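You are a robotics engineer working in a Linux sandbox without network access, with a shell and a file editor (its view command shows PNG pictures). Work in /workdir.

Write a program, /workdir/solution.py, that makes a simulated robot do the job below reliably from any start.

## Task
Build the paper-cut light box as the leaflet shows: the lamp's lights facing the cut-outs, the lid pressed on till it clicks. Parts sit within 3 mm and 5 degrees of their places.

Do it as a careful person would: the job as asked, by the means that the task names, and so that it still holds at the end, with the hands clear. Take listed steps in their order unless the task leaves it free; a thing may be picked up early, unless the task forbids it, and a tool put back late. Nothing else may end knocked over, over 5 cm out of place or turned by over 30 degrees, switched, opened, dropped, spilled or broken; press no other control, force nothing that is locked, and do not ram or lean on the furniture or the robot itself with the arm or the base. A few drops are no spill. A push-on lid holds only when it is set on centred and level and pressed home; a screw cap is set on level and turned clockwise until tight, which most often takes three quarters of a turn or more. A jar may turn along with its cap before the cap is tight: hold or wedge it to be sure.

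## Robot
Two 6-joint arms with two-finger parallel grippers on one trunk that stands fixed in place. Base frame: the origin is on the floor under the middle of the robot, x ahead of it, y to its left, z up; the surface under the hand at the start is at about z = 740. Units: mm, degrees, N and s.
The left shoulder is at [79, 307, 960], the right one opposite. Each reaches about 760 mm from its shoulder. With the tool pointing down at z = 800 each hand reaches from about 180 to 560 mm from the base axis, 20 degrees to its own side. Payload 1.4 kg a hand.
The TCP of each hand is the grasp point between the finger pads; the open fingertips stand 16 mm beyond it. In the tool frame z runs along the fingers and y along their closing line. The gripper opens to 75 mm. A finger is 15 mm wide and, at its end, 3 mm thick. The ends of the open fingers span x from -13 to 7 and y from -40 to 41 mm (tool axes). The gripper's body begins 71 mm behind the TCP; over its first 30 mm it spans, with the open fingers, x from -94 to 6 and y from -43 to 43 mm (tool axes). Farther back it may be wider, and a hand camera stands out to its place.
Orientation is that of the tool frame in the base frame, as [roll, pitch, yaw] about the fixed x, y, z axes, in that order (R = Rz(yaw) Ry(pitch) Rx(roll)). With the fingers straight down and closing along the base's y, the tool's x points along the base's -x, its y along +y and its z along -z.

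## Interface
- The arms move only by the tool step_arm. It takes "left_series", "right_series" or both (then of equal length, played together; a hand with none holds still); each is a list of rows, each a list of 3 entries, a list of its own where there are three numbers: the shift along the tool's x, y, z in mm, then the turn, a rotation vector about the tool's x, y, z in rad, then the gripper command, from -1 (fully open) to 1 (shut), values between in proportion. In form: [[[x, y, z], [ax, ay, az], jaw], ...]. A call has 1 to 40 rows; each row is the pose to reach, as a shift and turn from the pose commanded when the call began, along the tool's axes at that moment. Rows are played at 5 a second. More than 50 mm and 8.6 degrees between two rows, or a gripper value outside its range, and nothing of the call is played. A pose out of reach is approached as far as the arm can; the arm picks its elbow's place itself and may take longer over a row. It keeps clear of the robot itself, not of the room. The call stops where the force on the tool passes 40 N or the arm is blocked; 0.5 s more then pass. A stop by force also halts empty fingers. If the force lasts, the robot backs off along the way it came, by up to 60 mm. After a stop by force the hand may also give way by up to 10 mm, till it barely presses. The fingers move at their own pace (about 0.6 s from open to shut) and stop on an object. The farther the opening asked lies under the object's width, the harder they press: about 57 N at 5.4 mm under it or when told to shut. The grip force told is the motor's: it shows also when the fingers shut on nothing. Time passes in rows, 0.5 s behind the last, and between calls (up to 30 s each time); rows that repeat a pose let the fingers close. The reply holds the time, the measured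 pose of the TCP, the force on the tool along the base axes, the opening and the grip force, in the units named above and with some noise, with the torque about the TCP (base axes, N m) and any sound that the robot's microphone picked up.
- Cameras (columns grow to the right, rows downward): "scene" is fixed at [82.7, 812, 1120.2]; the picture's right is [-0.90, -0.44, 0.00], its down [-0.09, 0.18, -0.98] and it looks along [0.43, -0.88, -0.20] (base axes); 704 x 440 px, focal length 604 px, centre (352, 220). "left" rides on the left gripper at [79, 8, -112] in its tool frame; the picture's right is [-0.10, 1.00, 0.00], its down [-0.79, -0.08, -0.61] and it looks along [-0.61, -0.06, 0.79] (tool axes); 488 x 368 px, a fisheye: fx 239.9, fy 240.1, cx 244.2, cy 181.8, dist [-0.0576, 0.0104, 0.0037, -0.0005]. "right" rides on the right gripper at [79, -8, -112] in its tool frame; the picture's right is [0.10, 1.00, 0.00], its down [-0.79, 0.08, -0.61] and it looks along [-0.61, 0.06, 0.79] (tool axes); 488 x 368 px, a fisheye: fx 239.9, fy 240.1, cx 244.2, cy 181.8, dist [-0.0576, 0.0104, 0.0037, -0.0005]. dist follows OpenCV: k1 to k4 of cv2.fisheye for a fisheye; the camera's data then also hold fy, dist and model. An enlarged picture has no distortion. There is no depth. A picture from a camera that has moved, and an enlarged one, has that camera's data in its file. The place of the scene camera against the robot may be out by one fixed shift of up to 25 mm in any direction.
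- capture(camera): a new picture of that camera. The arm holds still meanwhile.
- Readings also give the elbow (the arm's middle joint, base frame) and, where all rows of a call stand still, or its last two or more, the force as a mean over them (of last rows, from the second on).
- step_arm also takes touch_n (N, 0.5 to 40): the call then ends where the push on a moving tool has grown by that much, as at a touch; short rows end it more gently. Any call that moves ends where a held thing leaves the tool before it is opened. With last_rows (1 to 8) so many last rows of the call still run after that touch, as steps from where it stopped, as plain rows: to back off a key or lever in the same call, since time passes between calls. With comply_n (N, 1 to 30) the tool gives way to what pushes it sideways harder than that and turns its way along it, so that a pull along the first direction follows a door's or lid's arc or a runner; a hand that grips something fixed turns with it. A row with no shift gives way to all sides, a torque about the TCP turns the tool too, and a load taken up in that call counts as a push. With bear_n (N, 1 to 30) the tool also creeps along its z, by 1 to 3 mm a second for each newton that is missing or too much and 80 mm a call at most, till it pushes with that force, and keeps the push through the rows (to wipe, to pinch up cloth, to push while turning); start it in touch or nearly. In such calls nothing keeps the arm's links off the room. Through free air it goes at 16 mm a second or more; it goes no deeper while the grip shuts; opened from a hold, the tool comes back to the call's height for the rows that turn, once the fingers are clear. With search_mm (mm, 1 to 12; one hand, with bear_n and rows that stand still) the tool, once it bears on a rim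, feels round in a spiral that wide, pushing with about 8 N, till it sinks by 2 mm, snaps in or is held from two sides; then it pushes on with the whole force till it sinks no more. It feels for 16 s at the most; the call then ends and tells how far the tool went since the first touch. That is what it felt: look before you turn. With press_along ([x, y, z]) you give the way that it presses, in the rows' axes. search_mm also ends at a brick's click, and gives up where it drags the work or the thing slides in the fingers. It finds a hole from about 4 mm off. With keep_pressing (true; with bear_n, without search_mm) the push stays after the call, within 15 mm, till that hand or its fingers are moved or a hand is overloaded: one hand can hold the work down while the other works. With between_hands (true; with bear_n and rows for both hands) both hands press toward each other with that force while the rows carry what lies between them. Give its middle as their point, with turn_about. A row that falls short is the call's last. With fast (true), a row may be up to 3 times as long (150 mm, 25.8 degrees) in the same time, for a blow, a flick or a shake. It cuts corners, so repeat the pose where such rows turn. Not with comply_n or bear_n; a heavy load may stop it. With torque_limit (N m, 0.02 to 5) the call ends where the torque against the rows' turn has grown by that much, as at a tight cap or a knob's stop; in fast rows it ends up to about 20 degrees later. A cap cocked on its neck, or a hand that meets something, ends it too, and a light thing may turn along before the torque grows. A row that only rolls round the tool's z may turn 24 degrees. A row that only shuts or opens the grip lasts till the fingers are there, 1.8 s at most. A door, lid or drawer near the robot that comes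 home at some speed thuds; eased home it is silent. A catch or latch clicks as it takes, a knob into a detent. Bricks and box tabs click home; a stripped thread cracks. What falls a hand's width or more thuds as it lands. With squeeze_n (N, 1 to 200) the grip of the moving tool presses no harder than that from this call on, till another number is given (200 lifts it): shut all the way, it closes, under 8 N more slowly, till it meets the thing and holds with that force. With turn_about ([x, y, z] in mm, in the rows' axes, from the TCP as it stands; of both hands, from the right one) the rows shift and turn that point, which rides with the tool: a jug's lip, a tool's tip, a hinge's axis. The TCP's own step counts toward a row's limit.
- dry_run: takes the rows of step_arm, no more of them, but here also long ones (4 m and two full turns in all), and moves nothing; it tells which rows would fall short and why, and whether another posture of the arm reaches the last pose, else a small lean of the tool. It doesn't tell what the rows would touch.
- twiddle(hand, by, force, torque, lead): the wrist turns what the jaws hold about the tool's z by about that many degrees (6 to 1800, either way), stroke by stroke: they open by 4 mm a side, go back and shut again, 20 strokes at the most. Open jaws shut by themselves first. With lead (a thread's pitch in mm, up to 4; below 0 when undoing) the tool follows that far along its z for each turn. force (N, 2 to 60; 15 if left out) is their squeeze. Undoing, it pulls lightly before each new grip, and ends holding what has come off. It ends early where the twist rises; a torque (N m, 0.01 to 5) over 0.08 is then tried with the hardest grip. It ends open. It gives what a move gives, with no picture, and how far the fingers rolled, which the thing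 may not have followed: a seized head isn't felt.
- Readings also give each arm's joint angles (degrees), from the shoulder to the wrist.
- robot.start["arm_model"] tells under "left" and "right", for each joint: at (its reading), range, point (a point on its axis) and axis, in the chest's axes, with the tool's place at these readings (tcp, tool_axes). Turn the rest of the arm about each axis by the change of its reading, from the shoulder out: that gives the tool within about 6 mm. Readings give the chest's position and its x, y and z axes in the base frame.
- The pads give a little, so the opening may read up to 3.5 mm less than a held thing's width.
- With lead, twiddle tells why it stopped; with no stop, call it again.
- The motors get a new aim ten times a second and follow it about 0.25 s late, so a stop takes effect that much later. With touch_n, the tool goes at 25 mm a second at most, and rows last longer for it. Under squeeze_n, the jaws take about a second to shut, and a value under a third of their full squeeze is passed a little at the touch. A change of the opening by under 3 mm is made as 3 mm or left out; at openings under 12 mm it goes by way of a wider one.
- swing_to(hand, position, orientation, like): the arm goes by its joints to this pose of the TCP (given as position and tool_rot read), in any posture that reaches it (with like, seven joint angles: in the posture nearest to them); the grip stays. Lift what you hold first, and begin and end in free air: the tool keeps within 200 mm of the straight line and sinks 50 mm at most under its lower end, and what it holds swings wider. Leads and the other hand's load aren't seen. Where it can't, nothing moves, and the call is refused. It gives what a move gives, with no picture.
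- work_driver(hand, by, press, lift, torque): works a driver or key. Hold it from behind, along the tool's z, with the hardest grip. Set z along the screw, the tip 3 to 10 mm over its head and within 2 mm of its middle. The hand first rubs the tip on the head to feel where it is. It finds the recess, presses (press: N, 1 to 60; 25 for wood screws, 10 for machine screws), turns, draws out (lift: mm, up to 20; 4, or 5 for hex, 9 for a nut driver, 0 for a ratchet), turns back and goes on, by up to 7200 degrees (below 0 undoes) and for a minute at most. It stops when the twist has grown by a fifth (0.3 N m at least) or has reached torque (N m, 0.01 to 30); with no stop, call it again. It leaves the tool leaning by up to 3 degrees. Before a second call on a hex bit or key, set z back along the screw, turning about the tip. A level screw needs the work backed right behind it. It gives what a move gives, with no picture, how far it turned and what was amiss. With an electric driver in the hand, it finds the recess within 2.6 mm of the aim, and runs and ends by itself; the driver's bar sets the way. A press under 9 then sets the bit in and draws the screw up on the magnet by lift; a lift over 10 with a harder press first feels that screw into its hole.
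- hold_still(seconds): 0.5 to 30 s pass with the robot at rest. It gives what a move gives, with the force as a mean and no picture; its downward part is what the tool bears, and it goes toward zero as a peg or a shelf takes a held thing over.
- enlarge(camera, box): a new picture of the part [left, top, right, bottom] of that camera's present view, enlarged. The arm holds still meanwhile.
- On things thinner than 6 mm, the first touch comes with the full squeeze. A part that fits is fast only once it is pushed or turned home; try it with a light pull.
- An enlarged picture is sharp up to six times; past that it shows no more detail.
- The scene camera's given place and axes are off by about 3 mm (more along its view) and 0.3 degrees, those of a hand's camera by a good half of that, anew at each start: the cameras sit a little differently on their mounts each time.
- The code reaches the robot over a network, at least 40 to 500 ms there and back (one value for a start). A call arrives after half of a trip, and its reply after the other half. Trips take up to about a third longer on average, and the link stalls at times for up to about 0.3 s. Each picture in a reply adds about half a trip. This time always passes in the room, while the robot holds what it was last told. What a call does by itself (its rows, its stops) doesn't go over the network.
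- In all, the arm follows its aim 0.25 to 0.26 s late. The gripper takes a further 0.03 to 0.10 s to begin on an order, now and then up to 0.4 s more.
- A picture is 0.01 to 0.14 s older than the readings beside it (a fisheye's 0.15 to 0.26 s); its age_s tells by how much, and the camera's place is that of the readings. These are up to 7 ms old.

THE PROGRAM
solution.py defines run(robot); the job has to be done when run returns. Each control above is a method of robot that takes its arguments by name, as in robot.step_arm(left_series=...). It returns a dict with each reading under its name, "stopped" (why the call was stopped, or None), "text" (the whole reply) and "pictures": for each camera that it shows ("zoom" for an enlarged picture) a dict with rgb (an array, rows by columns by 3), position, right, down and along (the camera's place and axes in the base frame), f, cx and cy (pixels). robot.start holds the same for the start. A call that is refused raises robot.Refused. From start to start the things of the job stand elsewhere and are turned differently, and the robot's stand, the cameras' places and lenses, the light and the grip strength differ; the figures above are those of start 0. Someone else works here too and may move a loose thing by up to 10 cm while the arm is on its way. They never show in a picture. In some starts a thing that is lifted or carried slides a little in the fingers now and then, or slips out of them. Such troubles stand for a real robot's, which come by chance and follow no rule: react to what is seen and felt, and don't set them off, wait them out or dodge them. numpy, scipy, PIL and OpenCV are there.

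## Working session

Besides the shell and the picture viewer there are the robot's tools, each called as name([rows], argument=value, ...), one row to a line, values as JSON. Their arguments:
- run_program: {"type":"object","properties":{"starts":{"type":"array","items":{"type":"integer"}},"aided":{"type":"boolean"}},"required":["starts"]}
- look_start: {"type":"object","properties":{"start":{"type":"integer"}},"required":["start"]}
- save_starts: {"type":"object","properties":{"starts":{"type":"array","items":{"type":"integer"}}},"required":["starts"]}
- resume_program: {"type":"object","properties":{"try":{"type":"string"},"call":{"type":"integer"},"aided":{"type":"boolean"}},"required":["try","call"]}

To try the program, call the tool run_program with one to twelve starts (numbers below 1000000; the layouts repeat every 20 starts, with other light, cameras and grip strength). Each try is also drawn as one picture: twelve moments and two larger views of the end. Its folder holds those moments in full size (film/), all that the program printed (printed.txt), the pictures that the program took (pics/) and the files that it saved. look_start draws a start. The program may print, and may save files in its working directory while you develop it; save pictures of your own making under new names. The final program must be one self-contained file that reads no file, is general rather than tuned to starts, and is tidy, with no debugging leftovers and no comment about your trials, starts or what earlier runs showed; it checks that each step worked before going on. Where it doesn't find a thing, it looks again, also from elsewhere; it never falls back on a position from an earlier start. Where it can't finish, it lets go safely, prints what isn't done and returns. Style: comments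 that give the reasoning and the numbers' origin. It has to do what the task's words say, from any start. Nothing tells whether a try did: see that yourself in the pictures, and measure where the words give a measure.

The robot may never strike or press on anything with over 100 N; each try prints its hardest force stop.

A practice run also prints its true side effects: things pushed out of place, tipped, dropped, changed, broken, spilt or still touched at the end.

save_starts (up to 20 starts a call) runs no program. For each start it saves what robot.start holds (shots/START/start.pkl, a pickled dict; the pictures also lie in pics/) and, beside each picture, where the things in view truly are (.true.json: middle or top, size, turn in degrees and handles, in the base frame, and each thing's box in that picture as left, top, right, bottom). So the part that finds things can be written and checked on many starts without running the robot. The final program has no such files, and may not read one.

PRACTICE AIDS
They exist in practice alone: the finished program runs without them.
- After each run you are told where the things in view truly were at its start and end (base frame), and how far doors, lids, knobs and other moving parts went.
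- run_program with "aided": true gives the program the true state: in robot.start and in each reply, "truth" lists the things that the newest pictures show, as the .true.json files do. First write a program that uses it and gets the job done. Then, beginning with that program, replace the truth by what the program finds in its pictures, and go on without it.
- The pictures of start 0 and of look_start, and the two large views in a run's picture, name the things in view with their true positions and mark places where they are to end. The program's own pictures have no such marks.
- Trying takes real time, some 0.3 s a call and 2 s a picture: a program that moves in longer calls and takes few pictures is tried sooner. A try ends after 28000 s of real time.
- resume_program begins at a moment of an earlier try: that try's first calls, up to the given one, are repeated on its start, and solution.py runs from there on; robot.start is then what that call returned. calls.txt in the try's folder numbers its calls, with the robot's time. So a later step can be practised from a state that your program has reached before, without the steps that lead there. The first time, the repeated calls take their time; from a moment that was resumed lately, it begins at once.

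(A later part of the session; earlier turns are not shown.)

```bash
cd /workdir && ls && cat build.sh && wc -l src/*.py && cat src/a_geometry.py
```

```text
__pycache__
build.sh
dev.py
kin.py
kin0.py
lib0.py
lightbox.py
mont.py
pics
poses6.pkl
runs
shots
solution.py
src
start0
survey.py
t1.py
t10.py
t11.py
t2.py
t3.py
t4.py
t5.py
t6.py
t7.py
t8.py
t9.py
vis0.py
vis1.py
#!/bin/sh
cat /workdir/src/[a-z]_*.py > /workdir/lightbox.py
  262 src/a_geometry.py
  261 src/b_vision.py
  188 src/c_arm.py
  217 src/d_world.py
  375 src/e_job.py
 1303 total
"""Builds the paper-cut light box: five cut-outs, the lamp panel, then the lid.

The slots catch a cut-out within 2.5 mm, while the arms are read up to some degrees wrong and
stick in their joints. So nothing is placed by the readings alone: the hand cameras fit the
edges of the kit's parts, one hand carries and the other watches, and each move is corrected
by what is seen. Units are mm and degrees. Unless said otherwise, poses are 4x4 matrices in
the board's frame: origin in the middle of the mat, x away from the robot, y left, z up.
"""
import itertools

import cv2
import numpy as np
from numpy.linalg import inv, norm
from scipy.optimize import least_squares
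from scipy.sparse.csgraph import dijkstra
from scipy.spatial.transform import Rotation


class Trouble(Exception):
    """A step did not work and could not be mended where it failed."""


# ---------------------------------------------------------------------------------- geometry

def turn(axis, degrees):
    """Rotation matrices about axis 0, 1 or 2."""
    angle = np.radians(degrees)
    i, j = (axis + 1) % 3, (axis + 2) % 3
    R = np.zeros(np.shape(angle) + (3, 3))
    R[..., axis, axis] = 1
    R[..., i, i] = R[..., j, j] = np.cos(angle)
    R[..., j, i], R[..., i, j] = np.sin(angle), -np.sin(angle)
    return R


def pose(place=(0, 0, 0), R=np.eye(3)):
    place = np.asarray(place, float)
    T = np.zeros(np.broadcast_shapes(place.shape[:-1], R.shape[:-2]) + (4, 4))
    T[..., :3, :3], T[..., :3, 3], T[..., 3, 3] = R, place, 1
    return T


def twist(v):
    """The pose for a shift and a rotation vector (six numbers)."""
    v = np.array(v, float)
    return pose(v[..., :3], Rotation.from_rotvec(v[..., 3:], degrees=True).as_matrix())


def gap(A, B):
    """The shift and rotation vector that lead from pose A to pose B, along A's axes."""
    D = inv(A) @ B
    spin = Rotation.from_matrix(D[..., :3, :3]).as_rotvec(degrees=True)
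    return np.concatenate([D[..., :3, 3], spin], -1)


def spun(T, vectors):
    return vectors @ np.swapaxes(T[..., :3, :3], -1, -2)


def moved(T, points):
    return spun(T, np.asarray(points, float)) + T[..., None, :3, 3]


def raised(T, height):
    return pose(np.multiply.outer(height, [0, 0, 1])) @ T


def backed(T, distance):
    """A tool pose drawn back along the fingers."""
    return T @ pose(np.multiply.outer(distance, [0, 0, -1]))


def unit(v):
    return v / np.maximum(norm(v, axis=-1, keepdims=True), 1e-9)


def grid(*axes):
    return np.stack(np.meshgrid(*axes, indexing='ij'), -1).reshape(-1, len(axes)).astype(float)


def span(reach, step):
    count = int(round(reach / step))
    return np.arange(-count, count + 1) * step


# ------------------------------------------------------------------------------ the kit's shapes
# All sizes are the kit's own, measured from enlarged pictures of its parts. Each part has its
# origin in the middle of its underside and its long side along y.

def outline(corners):
    return list(zip(corners, corners[1:] + corners[:1]))


def level_outline(x, y, z):
    return outline([(-x, -y, z), (x, -y, z), (x, y, z), (-x, y, z)])


def uprights(xs, ys, low, high):
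    return [((x, y, low), (x, y, high)) for x in xs for y in ys]


class Shape:
    """Edge points to match in pictures, blocks that hide them, and a hull to keep clear of."""

    def __init__(self, edges, blocks, step=4):
        points, ways = [], []
        for a, b in np.array(edges, float):
            count = max(1, round(norm(b - a) / step))
            points += [a + (b - a) * (k + .5) / count for k in range(count)]
            ways += [unit(b - a)] * count
        self.points, self.ways = np.array(points), np.array(ways)
        self.blocks = np.array(blocks, float)
        self.hull = np.array([self.blocks[:, 0].min(0), self.blocks[:, 1].max(0)])
        self.corners = grid(*self.hull.T)


MAT = (150, 350)                       # half sizes
HOLDERS = [(20, -225), (-90, 225), (-90, -225), (100, 225), (5, 225)]
LAMP_HOLDER = (115, -225)
HOLDER_HEIGHT = 18
FRAME_MARK = (60, 0)                   # the frame's place on the mat; it stands loose there
RIM, RIB_TOP, FLOOR = 116, 108, 8      # heights in the frame
SLOTS = -35 + 13 * np.arange(5)        # x of the cut-outs' slots, from the window backward
LAMP_BAY = 33.3
LID_LIP, LID_PLATE, KNOB_MIDDLE, KNOB_TOP, KNOB_RADIUS = 7, 13, 29.5, 38, 12


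def board_shape():
    edges = level_outline(*MAT, 0)
    blocks = [[(-MAT[0], -MAT[1], -8), (*MAT, 0)]]
    feet = [(x, y + dy, 1.4) for x, y in HOLDERS for dy in (-45, 45)]
    feet += [(LAMP_HOLDER[0], LAMP_HOLDER[1] + dy, 8.3) for dy in (-63, 63)]
    for (x, y, half_gap), side in itertools.product(feet, (-1, 1)):
        near, far = x + side * half_gap, x + side * (half_gap + 10)
        edges += uprights([far], (y - 6, y + 6), 0, HOLDER_HEIGHT - 2)
        edges += [((far, y - 6, 0), (far, y + 6, 0))]
        edges += [((near, y + dy, 0), (far, y + dy, 0)) for dy in (-6, 6)]
        blocks.append([(min(near, far), y - 6, 0), (max(near, far), y + 6, HOLDER_HEIGHT)])
    return Shape(edges, blocks, step=6)


def frame_shape():
    edges = level_outline(48, 78, RIM) + level_outline(42, 70, RIM) + level_outline(48, 78, 0)
    edges += uprights((-48, 48), (-78, 78), 0, RIM)
    for x in (-48, -42):               # the window, outside and inside
        edges += outline([(x, -59.7, 18), (x, 59.7, 18), (x, 59.7, 95), (x, -59.7, 95)])
    blocks = [[(42, -78, 0), (48, 78, RIM)], [(-48, -78, 0), (48, 78, FLOOR)],
              [(-48, -78, 0), (-42, 78, 18)], [(-48, -78, 95), (-42, 78, RIM)]]
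    ribs = list(zip(np.r_[-42, SLOTS + 1.4], np.r_[SLOTS - 1.4, 25]))
    for side in (-1, 1):
        for x0, x1, y0, y1, top in [(-48, 48, 70, 78, RIM), (-48, -42, 59.7, 78, RIM)] + [
                (a, b, 65, 72, RIB_TOP - 4) for a, b in ribs]:
            low, high = sorted((side * y0, side * y1))
            blocks.append([(x0, low, 0), (x1, high, top)])
        edges += uprights(np.ravel(ribs)[1:], [side * 65], FLOOR, RIB_TOP - 4)
        for a, b in ribs[1:5]:         # the ribs' tops, chamfered by 2 mm
            edges += outline([(x, side * y, RIB_TOP) for x, y in
                              ((a + 2, 65), (b - 2, 65), (b - 2, 70), (a + 2, 70))])
    return Shape(edges, blocks)


def panel_shape(thickness, width, height):
    """A cut-out or the lamp: a plate whose lower corners are cut off by 3 x 7 mm."""
    x, y = thickness / 2, width / 2
    rim = [(3 - y, 0), (y - 3, 0), (y, 7), (y, height), (-y, height), (-y, 7)]
    edges = [edge for face in (-x, x) for edge in outline([(face, *corner) for corner in rim])]
    edges += [((-x, end, height), (x, end, height)) for end in (-y, y)]
    return Shape(edges, [[(-x, 3 - y, 0), (x, y - 3, height)], [(-x, -y, 7), (x, y, height)]])


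def lid_shape():
    edges = level_outline(48, 78, LID_PLATE) + level_outline(48, 78, LID_LIP)
    edges += uprights((-48, 48), (-78, 78), LID_LIP, LID_PLATE)
    return Shape(edges, [[(-48, -78, LID_LIP), (48, 78, LID_PLATE)],
                         [(-39, -67, 0), (39, 67, LID_LIP)],
                         [(-11, -11, LID_PLATE), (11, 11, KNOB_TOP)]])


class Body:
    """A thing with a pose. A held or fitted part rides on its parent: a hand or the frame."""

    def __init__(self, name, shape, place):
        self.name, self.shape, self.place, self.parent = name, shape, place, None

    @property
    def pose(self):
        return self.place if self.parent is None else self.parent.pose @ self.place

    def attach(self, parent):
        now = self.pose
        self.place, self.parent = now if parent is None else inv(parent.pose) @ now, parent


# -------------------------------------------------------------------------------- the arm's build
# Link lengths and joint ranges are those of robot.start["arm_model"]. The third of the seven
# joint readings is a constant, so q has six entries. side is +1 for left and -1 for right.

LOWEST = np.array([-148., -88, 30, -88, 2, -118])   # the elbow, straight at 14, stays bent
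HIGHEST = np.array([173., 118, 175, 88, 178, 118])
UPPER_ARM, FOREARM, WRIST, HAND = 264, np.array([245, 0, 60.]), 74, np.array([44, 0, 166.3])
TOOL_AXES = np.array([[0, 0, 1], [0, 1, 0], [-1, 0, 0.]])


def chain(side, q):
    """The tool's pose in the base frame, and the places of the joints and the wrist's motor."""
    q = np.moveaxis(np.asarray(q, float), -1, 0)
    R = turn(2, -side * q[0])
    joints = [np.array([60, 300 * side, 960]) + R @ [20, 0, 0]]
    for angle, link in ((q[1], [0, 0, UPPER_ARM]), (q[2] - 90, FOREARM), (q[3], [WRIST, 0, 0])):
        R = R @ turn(1, angle)
        joints.append(joints[-1] + R @ link)
    joints.append(joints[3] + R @ [0, 0, 45])
    R = R @ turn(2, side * (q[4] - 90)) @ turn(0, -side * q[5]) @ TOOL_AXES
    return pose(joints[3] + R @ HAND, R), np.stack(joints, -2)


def joints_for(side, T):
    """The elbow-up joint angles for a tool pose in the base frame; too far gives a straight arm."""
    R = T[..., :3, :3]
    x, y, z = np.moveaxis(T[..., :3, 3] - R @ HAND - [60, 300 * side, 960], -1, 0)
    heading = np.degrees(np.arctan2(y, x))
    R = turn(2, -heading) @ R @ TOOL_AXES.T
    swing = np.degrees(np.arcsin(np.clip(R[..., 1, 0], -1, 1)))
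    pitch = np.arctan2(-R[..., 2, 0], R[..., 0, 0])
    R = turn(2, -swing) @ turn(1, -np.degrees(pitch)) @ R
    roll = np.degrees(np.arctan2(R[..., 2, 1], R[..., 1, 1]))
    out, up = np.hypot(x, y) - 20 - WRIST * np.cos(pitch), z + WRIST * np.sin(pitch)
    a, b = UPPER_ARM, norm(FOREARM)
    bend = np.arccos(np.clip((out ** 2 + up ** 2 - a * a - b * b) / (2 * a * b), -1, 1))
    shoulder = np.arctan2(out, up) - np.arctan2(b * np.sin(bend), a + b * np.cos(bend))
    elbow = bend + np.arctan2(FOREARM[2], FOREARM[0])
    shoulder, elbow, pitch = np.degrees([shoulder, elbow, pitch])
    return np.stack([-side * heading, shoulder, elbow, pitch - shoulder - elbow + 90,
                     90 + side * swing, -side * roll], -1)


def leeway(q):
    """Degrees left to the nearest joint limit. Near full stretch the elbow's buy little reach."""
    return (np.minimum(q - LOWEST, HIGHEST - q) * [1, 1, .5, 1, 1, 1]).min(-1)


def gripper_balls(side, opening):
    """Balls (x, y, z, radius) in the tool's frame that fill the gripper and its camera."""
    # A finger is a triangle with its straight edge at x = 6.5: x, z, radius, half thickness.
    finger = [(.5, 10, 6.5, 2), (-1, 1, 7.5, 2), (-11, 0, 6.5, 2), (-2, -11, 8.5, 4),
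              (-21, -11, 8, 4), (-4, -26, 10.5, 7), (-33, -22, 9, 6), (-47, -34, 10, 8),
              (-22, -36, 12, 9), (-6, -48, 12.5, 11), (-65, -45, 11, 10), (-85, -54, 11, 11),
              (-36, -54, 14, 12)]
    balls = [(x, way * (opening / 2 + half), z, radius)
             for x, z, radius, half in finger for way in (-1, 1)]
    wide = max(36, opening / 2 + 10)
    balls += [(x, y, -84, 20) for x in (-78, -44, -10) for y in (-wide, 0, wide)]
    balls += [(-44, 0, z, 34) for z in (-115, -142)]
    balls += [(x, 5 * side, -124, 10) for x in (5, 25, 45, 65)] + [(88, 8 * side, -124, 21)]
    return np.array(balls, float)


def link_balls(joints):
    """Twelve balls that fill the upper arm, the forearm, the wrist and its motor."""
    along = np.array([.4, .6, .8, 1, 1.2, 1.4, 1.6, 1.8, 2, 2.5, 3, 4])
    blend = np.maximum(1 - abs(along[:, None] - np.arange(5)), 0)
    return blend @ joints, np.repeat([48, 42, 38], [6, 3, 3])
```

```bash
cd /workdir && cat src/b_vision.py
```

```text
# ------------------------------------------------------------------------------------- vision

class Shot:
    """One picture of a hand camera, whole (fisheye) or enlarged (pinhole)."""

    def __init__(self, arm, picture):
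        self.arm, self.rgb = arm, picture['rgb']
        self.dist = picture.get('dist') if picture.get('model') == 'fisheye' else None
        self.focal = np.array([picture['f'], picture.get('fy', picture['f'])])
        self.centre = np.array([picture['cx'], picture['cy']]) - .5
        self.zoom = picture['f'] / 240
        # Logarithms make an edge's strength the same under any brightness and colour cast.
        light = np.log(cv2.GaussianBlur(self.rgb.astype(np.float32), (0, 0), .6) + 12)
        red, green, blue = cv2.split(light)
        self.tones = cv2.merge([(red + green + blue) / 3, 1.5 * (red - blue),
                                1.5 * (green - (red + blue) / 2)])
        self.maps = {}

    def pixels(self, points):
        """Where points given in the camera's frame appear."""
        flat, depth = points[..., :2], points[..., 2:]
        if self.dist is None:
            return flat / np.maximum(depth, 1e-3) * self.focal + self.centre
        off_axis = np.hypot(flat[..., :1], flat[..., 1:]) + 1e-9
        angle = np.arctan2(off_axis, depth)
        bend = np.polyval([*self.dist[::-1], 1], angle * angle)
        return flat * (angle * bend / off_axis) * self.focal + self.centre

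    def project(self, points, camera=None):
        return self.pixels(moved(inv(self.arm.camera if camera is None else camera), points))

    def shows(self, pixels):
        height, width = self.rgb.shape[:2]
        u, v = pixels[..., 0], pixels[..., 1]
        inside = (u > 3) & (u < width - 4) & (v > 3) & (v < height - 4)
        if self.dist is not None:      # the fisheye's picture is a disc
            inside &= np.hypot(u - self.centre[0], v - self.centre[1]) < .97 * self.focal[0]
        return inside

    def sample(self, pixels):
        where = pixels.astype(np.float32).reshape(len(pixels), -1, 2)
        found = cv2.remap(self.tones, where, None, cv2.INTER_CUBIC,
                          borderMode=cv2.BORDER_REPLICATE)
        return found.reshape(pixels.shape[:-1] + (3,))

    def traces(self, T, points, ways):
        """For edge points of a body at pose T: pixels, unit normals, and pixels per mm of edge."""
        to_camera = inv(self.arm.camera) @ T
        points = moved(to_camera, points)
        pixels = self.pixels(points)
        along = self.pixels(points + spun(to_camera, ways)) - pixels
        return pixels, unit(along)[..., ::-1] * [-1, 1], norm(along, axis=-1)

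    def nearest_edge(self, pixels, normals, reach):
        """How far along each normal the likeliest edge lies, and a weight for its strength."""
        steps = np.arange(-np.ceil(reach) - 1, np.ceil(reach) + 1.01, .5)
        line = pixels[:, None] + steps[:, None] * normals[:, None]
        beside = 1.2 * normals[:, None, ::-1] * [-1, 1]
        profile = sum(self.sample(line + k * beside) for k in (-1, 0, 1)) / 3
        slope = norm(profile[:, 2:] - profile[:, :-2], axis=-1)
        before, here, after, steps = slope[:, :-2], slope[:, 1:-1], slope[:, 2:], steps[2:-2]
        merit = np.minimum(here, .25) * np.exp(-(steps / reach) ** 2)
        merit *= (here >= before) & (here > after)
        best = np.arange(len(pixels)), merit.argmax(1)
        a, b, c = before[best], here[best], after[best]
        offset = steps[best[1]] + np.clip(.25 * (a - c) / np.minimum(a - 2 * b + c, -1e-6), -.5, .5)
        # Grain makes slopes of about 0.02 a pixel; a clear edge has 0.08 or more.
        return offset, np.clip((b - .02) / .06, 0, 1) * (merit[best] > 0)

    def edge_maps(self, blur):
        """Blurred edge strength above its surroundings, for twelve directions of the normal."""
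        if blur not in self.maps:
            gx, gy = (cv2.Sobel(self.tones, -1, *order, scale=1 / 8) for order in ((1, 0), (0, 1)))
            straight, slanted = (gx * gx - gy * gy).sum(2), 2 * (gx * gy).sum(2)
            maps = []
            for angle in np.arange(12) * np.pi / 6:
                power = np.maximum(straight * np.cos(angle) + slanted * np.sin(angle), 0)
                near = cv2.GaussianBlur(np.minimum(np.sqrt(power) / .12, 1), (0, 0), blur)
                maps.append(near - cv2.GaussianBlur(near, (0, 0), 4 * blur))
            self.maps[blur] = np.array(maps)
        return self.maps[blur]

    def rate(self, poses, points, ways, blur):
        """How well edge points fall on edges of their own direction, for many poses at once."""
        maps, scores = self.edge_maps(blur), []
        for batch in np.array_split(poses, 1 + len(poses) * len(points) // 100000):
            pixels, normals, scale = self.traces(batch, points, ways)
            seen = self.shows(pixels)
            u, v = np.moveaxis(np.where(seen[..., None], pixels + .5, 0).astype(int), -1, 0)
            way = np.rint(np.arctan2(normals[..., 1], normals[..., 0]) * 12 / np.pi).astype(int)
            scores.append((maps[way % 12, v, u] * seen * np.minimum(scale, 1.5)).sum(1))
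        return np.concatenate(scores)


def behind_blocks(eye, points, blocks):
    rays = points - eye
    rays = np.where(abs(rays) < 1e-9, 1e-9, rays)[:, None]
    # The blocks are shrunk a little, so that they don't hide the edges that lie on them.
    a, b = (blocks[:, 0] + .25 - eye) / rays, (blocks[:, 1] - .25 - eye) / rays
    enter, leave = np.minimum(a, b).max(-1), np.maximum(a, b).min(-1)
    return ((enter < leave) & (enter < 1) & (leave > 0)).any(1)


def behind_balls(eye, points, centres, radii):
    rays, centres = points - eye, centres - eye
    distance = norm(centres, axis=1)
    centres, radii, distance = (a[distance > radii] for a in (centres, radii, distance))
    along = unit(rays) @ centres.T
    nearest = np.clip(along, 0, norm(rays, axis=1)[:, None])
    return (distance ** 2 - 2 * nearest * along + nearest ** 2 < radii ** 2).any(1)


def peaks(scores, spots, apart, count):
    """The best spots, no two of them closer than apart (given for each coordinate)."""
    scores, best = scores.copy(), []
    while len(best) < count and np.isfinite(scores.max()):
        best.append(spots[scores.argmax()])
        scores[(abs(spots - best[-1]) <= apart).all(1)] = -np.inf
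    return best


def sensitivity(T, points, pull):
    """How residuals with these gradients change with a twist of the pose T."""
    back = inv(T)
    pull = spun(back, pull)
    return np.c_[pull, np.radians(np.cross(moved(back, points), pull))]


class Fit:
    """Moves hands and parts till their edges lie on those of the pictures.

    slack gives, for each body that may move, how far its place is expected to be off (six
    numbers along its own axes). All other bodies hold still and anchor the cameras.
    """

    def __init__(self, world, shots, slack):
        self.world, self.shots = world, shots
        self.slack = {body: np.array(sigma, float) for body, sigma in slack.items()}
        self.expected = self.state()

    def state(self):
        return {body: body.place for body in self.slack}

    def restore(self, state):
        for body, place in state.items():
            body.place = place

    def visible(self, shots):
        """For each shot and body, the edge points in view."""
        views = []
        for shot, body in itertools.product(shots, self.world.bodies):
            points = moved(body.pose, body.shape.points)
            index = np.flatnonzero(shot.shows(shot.project(points)))
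            index = index[~self.world.hidden(shot.arm.camera[:3, 3], points[index])]
            if len(index):
                views.append((shot, body, body.shape.points[index], body.shape.ways[index]))
        return views

    @staticmethod
    def match(view, reach):
        shot, body, points, ways = view
        pixels, normals, scale = shot.traces(body.pose, points, ways)
        offset, strength = shot.nearest_edge(pixels, normals, reach * shot.zoom ** .6)
        # Points that crowd into few pixels tell less than their number says.
        share = np.minimum(scale / shot.zoom, 1) * shot.shows(pixels)
        return pixels + offset[:, None] * normals, normals, offset, strength, share

    def descend(self, views, matches, reach):
        """One Gauss-Newton step; far matches count less (Cauchy weights)."""
        column = {body: slice(6 * k, 6 * k + 6) for k, body in enumerate(self.slack)}
        stiffness = np.concatenate([sigma ** -2 for sigma in self.slack.values()])
        matrix = np.diag(stiffness)
        force = -stiffness * np.concatenate([gap(self.expected[b], b.place) for b in self.slack])
        for (shot, body, points, _), (found, normals, _, strength, share) in zip(views, matches):
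            points = moved(body.pose, points)
            probes = points + np.r_[np.zeros((1, 3)), .1 * np.eye(3)][:, None]
            misses = ((shot.project(probes) - found) * normals).sum(-1)
            miss, pull = misses[0], (misses[1:] - misses[0]).T / .1
            jacobian = np.zeros((len(points), len(force)))
            for mover, sign in ((body, 1), (body.parent, 1), (shot.arm, -1)):
                if mover in column:
                    jacobian[:, column[mover]] += sign * sensitivity(mover.pose, points, pull)
            blur = shot.zoom ** .6
            weight = strength * share / (1 + (4 * miss / (reach * blur)) ** 2) / blur
            matrix += jacobian.T @ (jacobian * weight[:, None])
            force -= jacobian.T @ (weight * miss)
        step = np.linalg.solve(matrix, force)
        self.restore({body: body.place @ twist(step[column[body]]) for body in self.slack})

    def refine(self, reaches=(6, 4, 3, 2), shots=None):
        """Fits from the present poses and returns how many edge points then agree."""
        views = self.visible(shots or self.shots)
        for reach in reaches:
            matches = [self.match(view, reach) for view in views]
            for _ in range(2):
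                self.descend(views, matches, reach)
        self.agree = dict.fromkeys(self.world.bodies, 0.)
        self.seen = dict.fromkeys(self.world.bodies, 0.)
        for view in views:
            _, _, offset, strength, share = self.match(view, 2)
            near = np.exp(-(offset / view[0].zoom ** .6) ** 2)
            self.agree[view[1]] += (strength * share * near).sum()
            self.seen[view[1]] += share.sum()
        return sum(self.agree.values())

    def support(self, *bodies):
        """The share of these bodies' visible edges that the pictures confirm."""
        return sum(self.agree[b] for b in bodies) / max(sum(self.seen[b] for b in bodies), 15)

    def best_of(self, body, places, shots=None, reaches=(5, 3, 2)):
        """Tries a body at several places and keeps the fit that agrees best."""
        start, results = self.state(), []
        for place in places:
            self.restore({**start, body: place})
            results.append((self.refine(reaches, shots), self.state()))
        self.restore(max(results, key=lambda result: result[0])[1])
        self.refine((3, 2), shots)

    def search_camera(self, shot, edges, origin, reach, step, count, blur):
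        """Shifts the still parts' edges over a grid of twists about an origin, then fits the
        camera from the best few."""
        points = np.vstack([moved(body.pose, points) for body, points, _ in edges])
        ways = np.vstack([spun(body.pose, ways) for body, _, ways in edges])
        every = 1 + len(points) // 250
        spots = grid(*map(span, reach, step))
        scores = shot.rate(origin @ twist(spots) @ inv(origin), points[::every], ways[::every], blur)
        best = twist(peaks(scores, spots, 2.1 * np.array(step), count))
        places = origin @ inv(best) @ inv(origin) @ shot.arm.place
        self.best_of(shot.arm, [shot.arm.place, *places], [shot], (3 * blur, 2 * blur, 3, 2))

    def sweep_table(self, shot):
        """Finds the kit anywhere within the arms' reach."""
        edges = []
        for body in self.world.bodies:
            index = ~self.world.hidden(shot.arm.camera[:3, 3], moved(body.pose, body.shape.points), [])
            edges.append((body, body.shape.points[index], body.shape.ways[index]))
        self.search_camera(shot, edges, pose(), (200, 200, 0, 0, 0, 12), (8, 8, 1, 1, 1, 3), 8, 3)

    def aim_camera(self, shot, degrees):
        """Finds by how much a camera is turned from where it is read."""
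        edges = [view[1:] for view in self.visible([shot]) if view[1].parent is not shot.arm]
        if edges:
            self.search_camera(shot, edges, shot.arm.camera, [0] * 3 + [degrees] * 3,
                               (1, 1, 1, .7, .7, 1.4), 2 + int(degrees / 2), 2)

    def seek(self, body, reach, step, pivot=(0, 0, 0), count=4):
        """Searches a body's place on a grid of twists (half widths and steps) about a pivot."""
        spots = grid(*[span(r, s) for r, s in zip(reach, step)])
        centre = pose(pivot)
        poses, scores = body.pose @ centre @ twist(spots) @ inv(centre), np.zeros(len(spots))
        for shot in self.shots:
            if shot.dist is not None:
                eye = moved(inv(body.pose), [shot.arm.camera[:3, 3]])[0]
                index = np.flatnonzero(~behind_blocks(eye, body.shape.points, body.shape.blocks))
                index = index[::1 + len(index) // 70]
                scores += shot.rate(poses, body.shape.points[index], body.shape.ways[index], 2.5)
        best = peaks(scores, spots, 1.5 * np.array(step), count)
        places = [body.place @ centre @ twist(spot) @ inv(centre) for spot in best]
        self.best_of(body, [body.place] + places, [s for s in self.shots if s.dist is not None])
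```

```bash
cd /workdir && cat src/c_arm.py src/d_world.py
```

```text
# -------------------------------------------------------------------------------- arm control

FRICTION = np.array([.35, 1.1, .9, .8, .7, .55])    # degrees by which a joint trails its aim
LEVERS = np.array([9, 9, 7, 5, 4, 3.])              # mm that the hand sweeps for each degree


class Goal:
    """A tool pose, judged at probe points that ride on the tool, with a tolerance (mm) along
    each axis of a reference pose."""

    def __init__(self, tool, probes, reference, tolerance):
        self.tool, self.probes = tool, probes
        self.scale = reference[:3, :3] / tolerance

    def errors(self, tools):
        miss = (moved(tools, self.probes) - moved(self.tool, self.probes)) @ self.scale
        return miss.reshape(miss.shape[:-2] + (-1,))

    def miss(self, arm):
        """The worst error, in tolerances."""
        return abs(self.errors(arm.pose)).max()


class Arm(Body):
    """One arm. As a Body, its pose is the best knowledge of where the tool truly is."""

    def __init__(self, world, name, side):
        super().__init__(name, None, np.eye(4))
        self.world, self.side, self.opening = world, side, 75.
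        start = world.robot.start
        self.offsets = np.zeros(6)     # true joint angles less the read ones
        self.slip = np.eye(4)          # what the offsets leave unexplained near the last look
        self.stations = []             # pairs of read joint angles and seen tool pose
        self.seen_at = np.full(6, np.inf)              # the joint angles at the last look
        self.note(start)
        picture = start['pictures'][name]
        axes = np.c_[picture['right'], picture['down'], picture['along']]
        camera = pose(picture['position'], Rotation.from_matrix(axes).as_matrix())
        self.mount = inv(chain(side, self.q)[0]) @ camera
        self.aim, self.way = self.q.copy(), np.zeros(6)
        # A joint rests at aim - sag - way * friction. Both are learned with a Kalman filter.
        self.trail = np.c_[np.zeros(6), FRICTION]
        self.doubt = np.tile(np.diag([.3, .09]), (6, 1, 1))

    @property
    def camera(self):
        return self.pose @ self.mount

    @property
    def load(self):
        return next((body for body in self.world.bodies if body.parent is self), None)

    def tool_at(self, q):
        return inv(self.world.board_pose) @ chain(self.side, q + self.offsets)[0] @ self.slip

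    def joints_at(self, T):
        return joints_for(self.side, self.world.board_pose @ T @ inv(self.slip)) - self.offsets

    def balls(self, q, opening=None, tool=None, loaded=False):
        """Centres and radii of balls that fill the arm at joint angles q: 12 for the links, then
        the gripper's, then points on its load."""
        centres, radii = link_balls(chain(self.side, q + self.offsets)[1])
        hand = gripper_balls(self.side, self.width if opening is None else opening)
        if loaded and self.load:
            shape = self.load.shape
            rim = moved(self.load.place, np.r_[shape.corners, shape.points[::7]])
            hand = np.r_[hand, np.c_[rim, np.zeros(len(rim))]]
        tool = self.tool_at(q) if tool is None else tool
        return (np.concatenate([moved(inv(self.world.board_pose), centres),
                                moved(tool, hand[:, :3])], -2), np.r_[radii, hand[:, 3]])

    def note(self, reply):
        """Takes over a reply's readings. The tool's pose sharpens the rounded joint angles."""
        q = np.delete(reply[self.name + '_joint angles'], 2)
        R = Rotation.from_euler('xyz', reply[self.name + '_tool_rot'], degrees=True).as_matrix()
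        tools = chain(self.side, q + np.r_[np.zeros((1, 6)), np.eye(6) * .1])[0]
        noise = np.array([.15] * 3 + [.07] * 3)
        jacobian = (gap(tools[0], tools[1:]) / .1 / noise).T
        miss = gap(tools[0], pose(reply[self.name + '_position'], R)) / noise
        self.q = q + np.linalg.solve(jacobian.T @ jacobian + np.eye(6) / .07 ** 2,
                                     jacobian.T @ miss)
        self.width = reply[self.name + '_gripper_width']
        self.place = self.tool_at(self.q)

    def send(self, aims, **options):
        """Plays joint aims as rows. A stop leaves the robot's own aim unknown, near the hand."""
        jaw = 1 - self.opening / 37.5
        for first in range(0, len(aims), 40):
            batch = np.array(aims[first:first + 40])
            steps = gap(chain(self.side, self.aim)[0], chain(self.side, batch)[0])
            rows = [[step[:3].tolist(), np.radians(step[3:]).tolist(), jaw] for step in steps]
            reply = self.world.call('step_arm', **{self.name + '_series': rows}, **options)
            self.aim = batch[-1]
            if reply['stopped']:
                self.aim, self.way = self.q.copy(), np.zeros(6)
                break
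        return reply

    def follow(self, path, free=True, **options):
        """Moves through joint angles, leading each joint by its friction.

        free says that nothing is touched, so that what the joints trail by can be learned.
        """
        start, at, aims = self.q, self.q, [self.aim]
        run = np.zeros(6)              # how far each joint was sent since it last turned back
        for q in path:
            step = q - at
            moving = abs(step) > np.where(np.sign(step) == self.way, .01, .12)
            run = np.where(moving & (np.sign(step) != self.way), 0, run) + moving * abs(step)
            self.way, at = np.where(moving, np.sign(step), self.way), np.where(moving, q, at)
            aim = np.where(moving, q + self.trail[:, 0] + self.way * self.trail[:, 1], aims[-1])
            aims.append(np.clip(aim, LOWEST - [0, 0, 10, 0, 0, 0] + .3, HIGHEST - .3))
        reply = self.send(aims[1:] + aims[-1:], **options)
        self.doubt[:, 0, 0] += min(.1, .003 * abs(self.q - start).max())
        if free and not reply['stopped']:
            for j in np.flatnonzero(run):
                row = np.array([1, self.way[j]])
                self.doubt[j] += np.eye(2) * .004
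                gain = self.doubt[j] @ row / (row @ self.doubt[j] @ row + .003)
                self.trail[j] += gain * (self.aim[j] - self.q[j] - row @ self.trail[j])
                self.doubt[j] -= np.outer(gain, row @ self.doubt[j])
            self.trail = np.clip(self.trail, [-3, .1], [3, 2.5])
        return reply

    def sweep(self, corners):
        """Goes from joint angles to joint angles, easing in and out of each leg."""
        path, at = [], self.q
        for corner in corners:
            # 50 mm by the levers is well inside a row's limits of 50 mm and 8.6 degrees.
            count = 2 + int(max(abs(corner - at) @ LEVERS / 50, abs(corner - at).sum() / 7) * 1.5)
            share = np.arange(1, count + 1) / count
            path += list(at + np.outer(share * share * (3 - 2 * share), corner - at))
            at = corner
        return self.follow(path)

    def glide(self, T, step=8, **options):
        """Moves the tool along a straight line."""
        way = gap(self.pose, T)
        count = 1 + int(max(norm(way[:3]) / step, norm(way[3:]) / 2))
        path = self.joints_at(self.pose @ twist(np.outer(np.arange(1, count + 1) / count, way)))
        if leeway(path).min() < -4 or abs(np.diff(np.r_[[self.q], path], axis=0)).max() > 25:
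            raise Trouble(f'the {self.name} arm cannot reach along its line')
        return self.follow(path, **options)

    def settle(self, goal, rounds=6):
        """Creeps to a pose. A joint that turns back lands less surely than one that goes on,
        so each round moves only the set of joints that promises the smallest error."""
        for _ in range(rounds):
            errors = goal.errors(self.tool_at(self.q + np.r_[np.zeros((1, 6)), np.eye(6) * .1]))
            error, jacobian = errors[0], (errors[1:] - errors[0]).T / .1
            if abs(error).max() < 1:
                return
            choices = []
            for chosen in grid(*[(0, 1)] * 6)[1:]:
                active = jacobian * chosen
                step = -np.linalg.solve(active.T @ active + .1 * np.eye(6), active.T @ error)
                step = np.clip(self.q + step, LOWEST - [0, 0, 6, 0, 0, 0], HIGHEST) - self.q
                risk = np.where(np.sign(step) == self.way, .05, .15) * chosen
                choices.append((norm(error + active @ step) ** 2 + norm(active * risk) ** 2
                                + .1 * step @ step, step * chosen))
            step = min(choices, key=lambda choice: choice[0])[1]
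            count = 1 + int(abs(step).sum() / 3)
            self.follow(self.q + np.outer(np.arange(1, count + 1) / count, step))

    def grip(self, opening, rows=3, **options):
        """Works the fingers and returns the opening that they come to."""
        self.opening = opening
        self.send([self.aim] * rows, **options)
        return self.width

    def shoot(self, focus=None):
        """The whole picture and, given points of interest, an enlargement that holds them."""
        shots = [Shot(self, self.world.call('capture', camera=self.name)['pictures'][self.name])]
        return shots if focus is None else shots + self.enlarge(shots[0], focus)

    def enlarge(self, whole, focus):
        pixels = whole.project(focus)
        pixels = pixels[whole.shows(pixels)]
        if len(pixels) < 2:
            return []
        size = np.array(whole.rgb.shape[1::-1])
        half = np.clip(np.ptp(pixels, axis=0).max() / 2 + 12, 45, 120)
        middle = np.clip((pixels.min(0) + pixels.max(0)) / 2, half, size - half)
        reply = self.world.call('enlarge', camera=self.name,
                                box=np.r_[middle - half, middle + half].tolist())
        return [Shot(self, reply['pictures']['zoom'])]


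# ------------------------------------------------------------------- the scene and ways through it

MAT_HEIGHT = 748                       # the table's top plus the board's 8 mm; refined by the looks
SPARE = 25                             # mm kept free around a travelling arm
HAND_SLACK = [8, 8, 8, 2, 2, 2]
STANDING = [4, 4, .01, .01, .01, 2]    # the slack of a thing that may have slid on the mat


def block_distance(points, T, hull):
    """Signed distance of points from a block."""
    beyond = abs(moved(inv(T), points) - hull.mean(0)) - np.ptp(hull, axis=0) / 2
    return norm(np.maximum(beyond, 0), axis=-1) + np.minimum(beyond.max(-1), 0)


def ball_distance(a, a_radii, b, b_radii):
    """The least distance between two sets of balls."""
    squares = ((a * a).sum(-1)[..., None] + (b * b).sum(-1)[..., None, :]
               - 2 * a @ np.swapaxes(b, -1, -2))
    return (np.sqrt(np.maximum(squares, 0)) - a_radii[:, None] - b_radii).min((-1, -2))


class World:
    """The robot, the bodies that it has found, and what keeps the arms off them."""

    def __init__(self, robot):
        self.robot, self.bodies = robot, []
        self.random = np.random.default_rng(0)
        self.board_pose = pose([450, 0, MAT_HEIGHT])   # only a frame to work in till it is found
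        self.arms = [Arm(self, 'left', 1), Arm(self, 'right', -1)]

    def other(self, arm):
        return self.arms[arm is self.arms[0]]

    def call(self, control, **arguments):
        reply = getattr(self.robot, control)(**arguments)
        if 'left_position' in reply:
            for arm in self.arms:
                arm.note(reply)
        return reply

    def hidden(self, eye, points, arms=None):
        covered = np.zeros(len(points), bool)
        for body in self.bodies:
            back = inv(body.pose)
            covered |= behind_blocks(moved(back, [eye])[0], moved(back, points), body.shape.blocks)
        for arm in self.arms if arms is None else arms:
            covered |= behind_balls(eye, points, *arm.balls(arm.q, tool=arm.pose))
        return covered

    def calibrate(self, arms):
        """Explains all looks so far by one pose of the board and constant joint offsets."""
        for arm in arms:
            arm.stations = [s for s in arm.stations if abs(s[0] - arm.q).max() > 8][-11:]
            arm.stations.append((arm.q, arm.pose))
            arm.seen_at = arm.q
        origin = pose([*self.board_pose[:2, 3], MAT_HEIGHT])

        def misses(values):
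            # The board lies level; the readings are some degrees off; posture adds 0.5 degrees.
            parts = [values / np.r_[200, 200, 4, .3, .3, 20, [1.5] * 12]]
            for arm, offsets in zip(self.arms, values[6:].reshape(2, 6)):
                if arm.stations:
                    q, seen = map(np.array, zip(*arm.stations))
                    miss = gap(chain(arm.side, q + offsets)[0], origin @ twist(values[:6]) @ seen)
                    parts.append((miss / [2.5, 2.5, 2.5, .5, .5, .5]).ravel())
            return np.concatenate(parts)

        guess = np.r_[gap(origin, self.board_pose), self.arms[0].offsets, self.arms[1].offsets]
        values = least_squares(misses, guess, loss='soft_l1', f_scale=2, max_nfev=15).x
        self.board_pose = origin @ twist(values[:6])
        for arm, offsets in zip(self.arms, values[6:].reshape(2, 6)):
            arm.offsets, arm.slip = offsets, np.eye(4)
            if arm.stations:
                arm.slip = inv(arm.tool_at(arm.q)) @ arm.place
            arm.place = arm.tool_at(arm.q)

    def obstacles(self, ignore):
        to_board = inv(self.board_pose)
        blocks = [(np.eye(4), [(-2000, -2000, -100), (2000, 2000, 0)]),
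                  # the leaflet leans back from just behind the board; a wall stands to the right
                  (pose([MAT[0], 0, -8], turn(1, 28)), [(0, -330, 0), (200, 330, 305)]),
                  (np.eye(4), [(-2000, -900, 0), (2000, -650, 2000)]),
                  # the robot's own plate and mast
                  (to_board, [(-76, -425, 815), (163, 425, 872)]),
                  (to_board, [(-60, -50, 872), (60, 50, 2000)])]
        blocks += [(pose([x, y, 0]), [(-12, -51, 0), (12, 51, HOLDER_HEIGHT)]) for x, y in HOLDERS]
        blocks += [(pose([*LAMP_HOLDER, 0]), [(-19, -69, 0), (19, 69, HOLDER_HEIGHT)])]
        blocks += [(body.pose, body.shape.hull) for body in self.bodies[1:]
                   if body not in ignore and not isinstance(body.parent, Arm)]
        return [(T, np.array(hull, float)) for T, hull in blocks]

    def clearance(self, arm, q, opening=None, ignore=(), alone=False):
        """mm of free space round an arm and its load, for rows of joint angles.

        Bodies in ignore don't count, nor does the other arm if alone is set.
        """
        centres, radii = arm.balls(q, opening, loaded=arm.load not in ignore)
        free = np.full(len(q), np.inf)
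        for T, hull in self.obstacles(ignore):
            free = np.minimum(free, (block_distance(centres, T, hull) - radii).min(-1))
        upper, hand = slice(0, 6), slice(12, None)
        free = np.minimum(free, ball_distance(centres[:, upper], radii[upper],
                                              centres[:, hand], radii[hand]))
        if not alone:
            other = self.other(arm)
            free = np.minimum(free, ball_distance(
                centres, radii, *other.balls(other.q, loaded=other.load not in ignore)))
        return free

    def route(self, arm, goal):
        """Joint angles to pass on the way to a goal, from a roadmap that is checked as needed."""
        ends = np.array([arm.q, goal])
        room = self.clearance(arm, ends)

        def passable(q):
            # Next to the two ends, where it may be tight, the room needed grows with the way.
            away = abs(q[:, None] - ends) @ LEVERS
            needed = np.minimum(SPARE, (room - 1.5 + .06 * away).min(1))
            return (self.clearance(arm, q) >= needed) & (leeway(q) > min(0, *leeway(ends)) - 1)

        def link_is_free(a, b):
            count = 3 + int(abs(b - a) @ LEVERS / 20)
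            return passable(a + np.outer(np.linspace(0, 1, count), b - a)).all()

        if link_is_free(*ends):
            return [goal]
        tools = arm.tool_at(ends)
        escapes = np.concatenate([arm.joints_at(backed(raised(tools, up), back))
                                  for up, back in grid((0, 15, 40, 80), (0, 25, 60))[1:]])
        for count in (60, 250):
            between = arm.q + np.outer(self.random.uniform(-.1, 1.1, count), goal - arm.q)
            spread = self.random.normal(size=(count, 6)) * self.random.uniform(3, 25, (count, 1))
            nodes = np.r_[escapes, between + spread]
            nodes = np.r_[ends, nodes[passable(nodes)]]
            lengths = norm((nodes[:, None] - nodes) * LEVERS, axis=-1) + 20
            checked = set()
            for _ in range(600):
                distance, previous = dijkstra(lengths, indices=1, return_predecessors=True)
                if np.isinf(distance[0]):
                    break
                path = [0]
                while path[-1] != 1:
                    path.append(previous[path[-1]])
                for a, b in set(zip(path, path[1:])) - checked:
                    checked.add((a, b))
                    if not link_is_free(nodes[a], nodes[b]):
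                        lengths[a, b] = lengths[b, a] = np.inf
                        break
                else:
                    return list(nodes[path[1:]])
        return None

    def travel(self, arm, goal):
        """Takes an arm through free air to joint angles; the other one makes way if it must."""
        other = self.other(arm)
        crowded = self.clearance(arm, goal[None])[0] < min(
            SPARE, self.clearance(arm, goal[None], alone=True)[0])
        if crowded and other.load is None:
            self.park(other)
        for _ in range(3):
            corners = self.route(arm, goal)
            if corners is None and other.load is None:
                self.park(other)
            elif corners is not None and not arm.sweep(corners)['stopped']:
                return
        raise Trouble(f'the {arm.name} arm finds no free way')

    def go(self, arm, T):
        """Travels to a tool pose. What the last look taught holds only near where it was made."""
        if abs(arm.joints_at(T) - arm.q).max() > 15:
            arm.slip = np.eye(4)
        self.travel(arm, np.clip(arm.joints_at(T), LOWEST, HIGHEST))

    def park(self, arm):
        """Draws an arm back to its own side, high over the board's end."""
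        goal = np.array([-10., -15, 85, 60, 90, 0])
        if abs(goal - arm.q).max() > 3:
            corners = self.route(arm, goal)
            if corners is None or arm.sweep(corners)['stopped']:
                raise Trouble(f'the {arm.name} arm cannot draw back')
            arm.slip = np.eye(4)

    def viewpoint(self, arm, targets, merit, distances=(190, 330)):
        """Joint angles from which an arm's camera sees most of the target points.

        merit rates directions from the targets to the camera; about 1 is worth a quarter of them.
        """
        count, draw = 6000, self.random
        outward = unit(draw.normal(size=(count, 3)) * [1, 1, .5] + [0, 0, .8])
        distance = draw.uniform(*distances, count)
        # The fingers point roughly at the targets: beside them lies the picture's free half.
        ahead = unit(-outward + .2 * draw.normal(size=(count, 3)))
        across = unit(np.cross(ahead, draw.normal(size=(count, 3))))
        R = np.stack([np.cross(across, ahead), across, ahead], -1)
        eyes = targets.mean(0) + outward * distance[:, None]
        tools = pose(eyes - R @ arm.mount[:3, 3], R)
        q = arm.joints_at(tools)
        cost = distance / 200 + abs(q - arm.q) @ LEVERS / 1500 - merit(outward)
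        order = [k for k in np.argsort(cost) if leeway(q[k]) > 6][:300]
        order = np.array(order, int)[self.clearance(arm, q[order]) > SPARE + 15][:50]
        gripper = gripper_balls(arm.side, arm.width)
        for k in order:
            seen = ~self.hidden(eyes[k], targets, [self.other(arm)])
            local = moved(inv(tools[k]), targets)
            seen &= ~behind_balls(arm.mount[:3, 3], local, gripper[:, :3], gripper[:, 3] + 5)
            rays = unit(moved(inv(arm.mount), local))
            seen &= (rays[:, 2] > .7) & (abs(rays[:, 1]) < .62)     # well inside the picture
            cost[k] -= 4 * seen.mean()
        if not len(order):
            raise Trouble(f'the {arm.name} camera finds no place to look from')
        return q[order[cost[order].argmin()]]

    def watch(self, arm, targets, merit=lambda outward: outward[:, 2], **options):
        arm.slip = np.eye(4)
        self.travel(arm, self.viewpoint(arm, targets, merit, **options))
```

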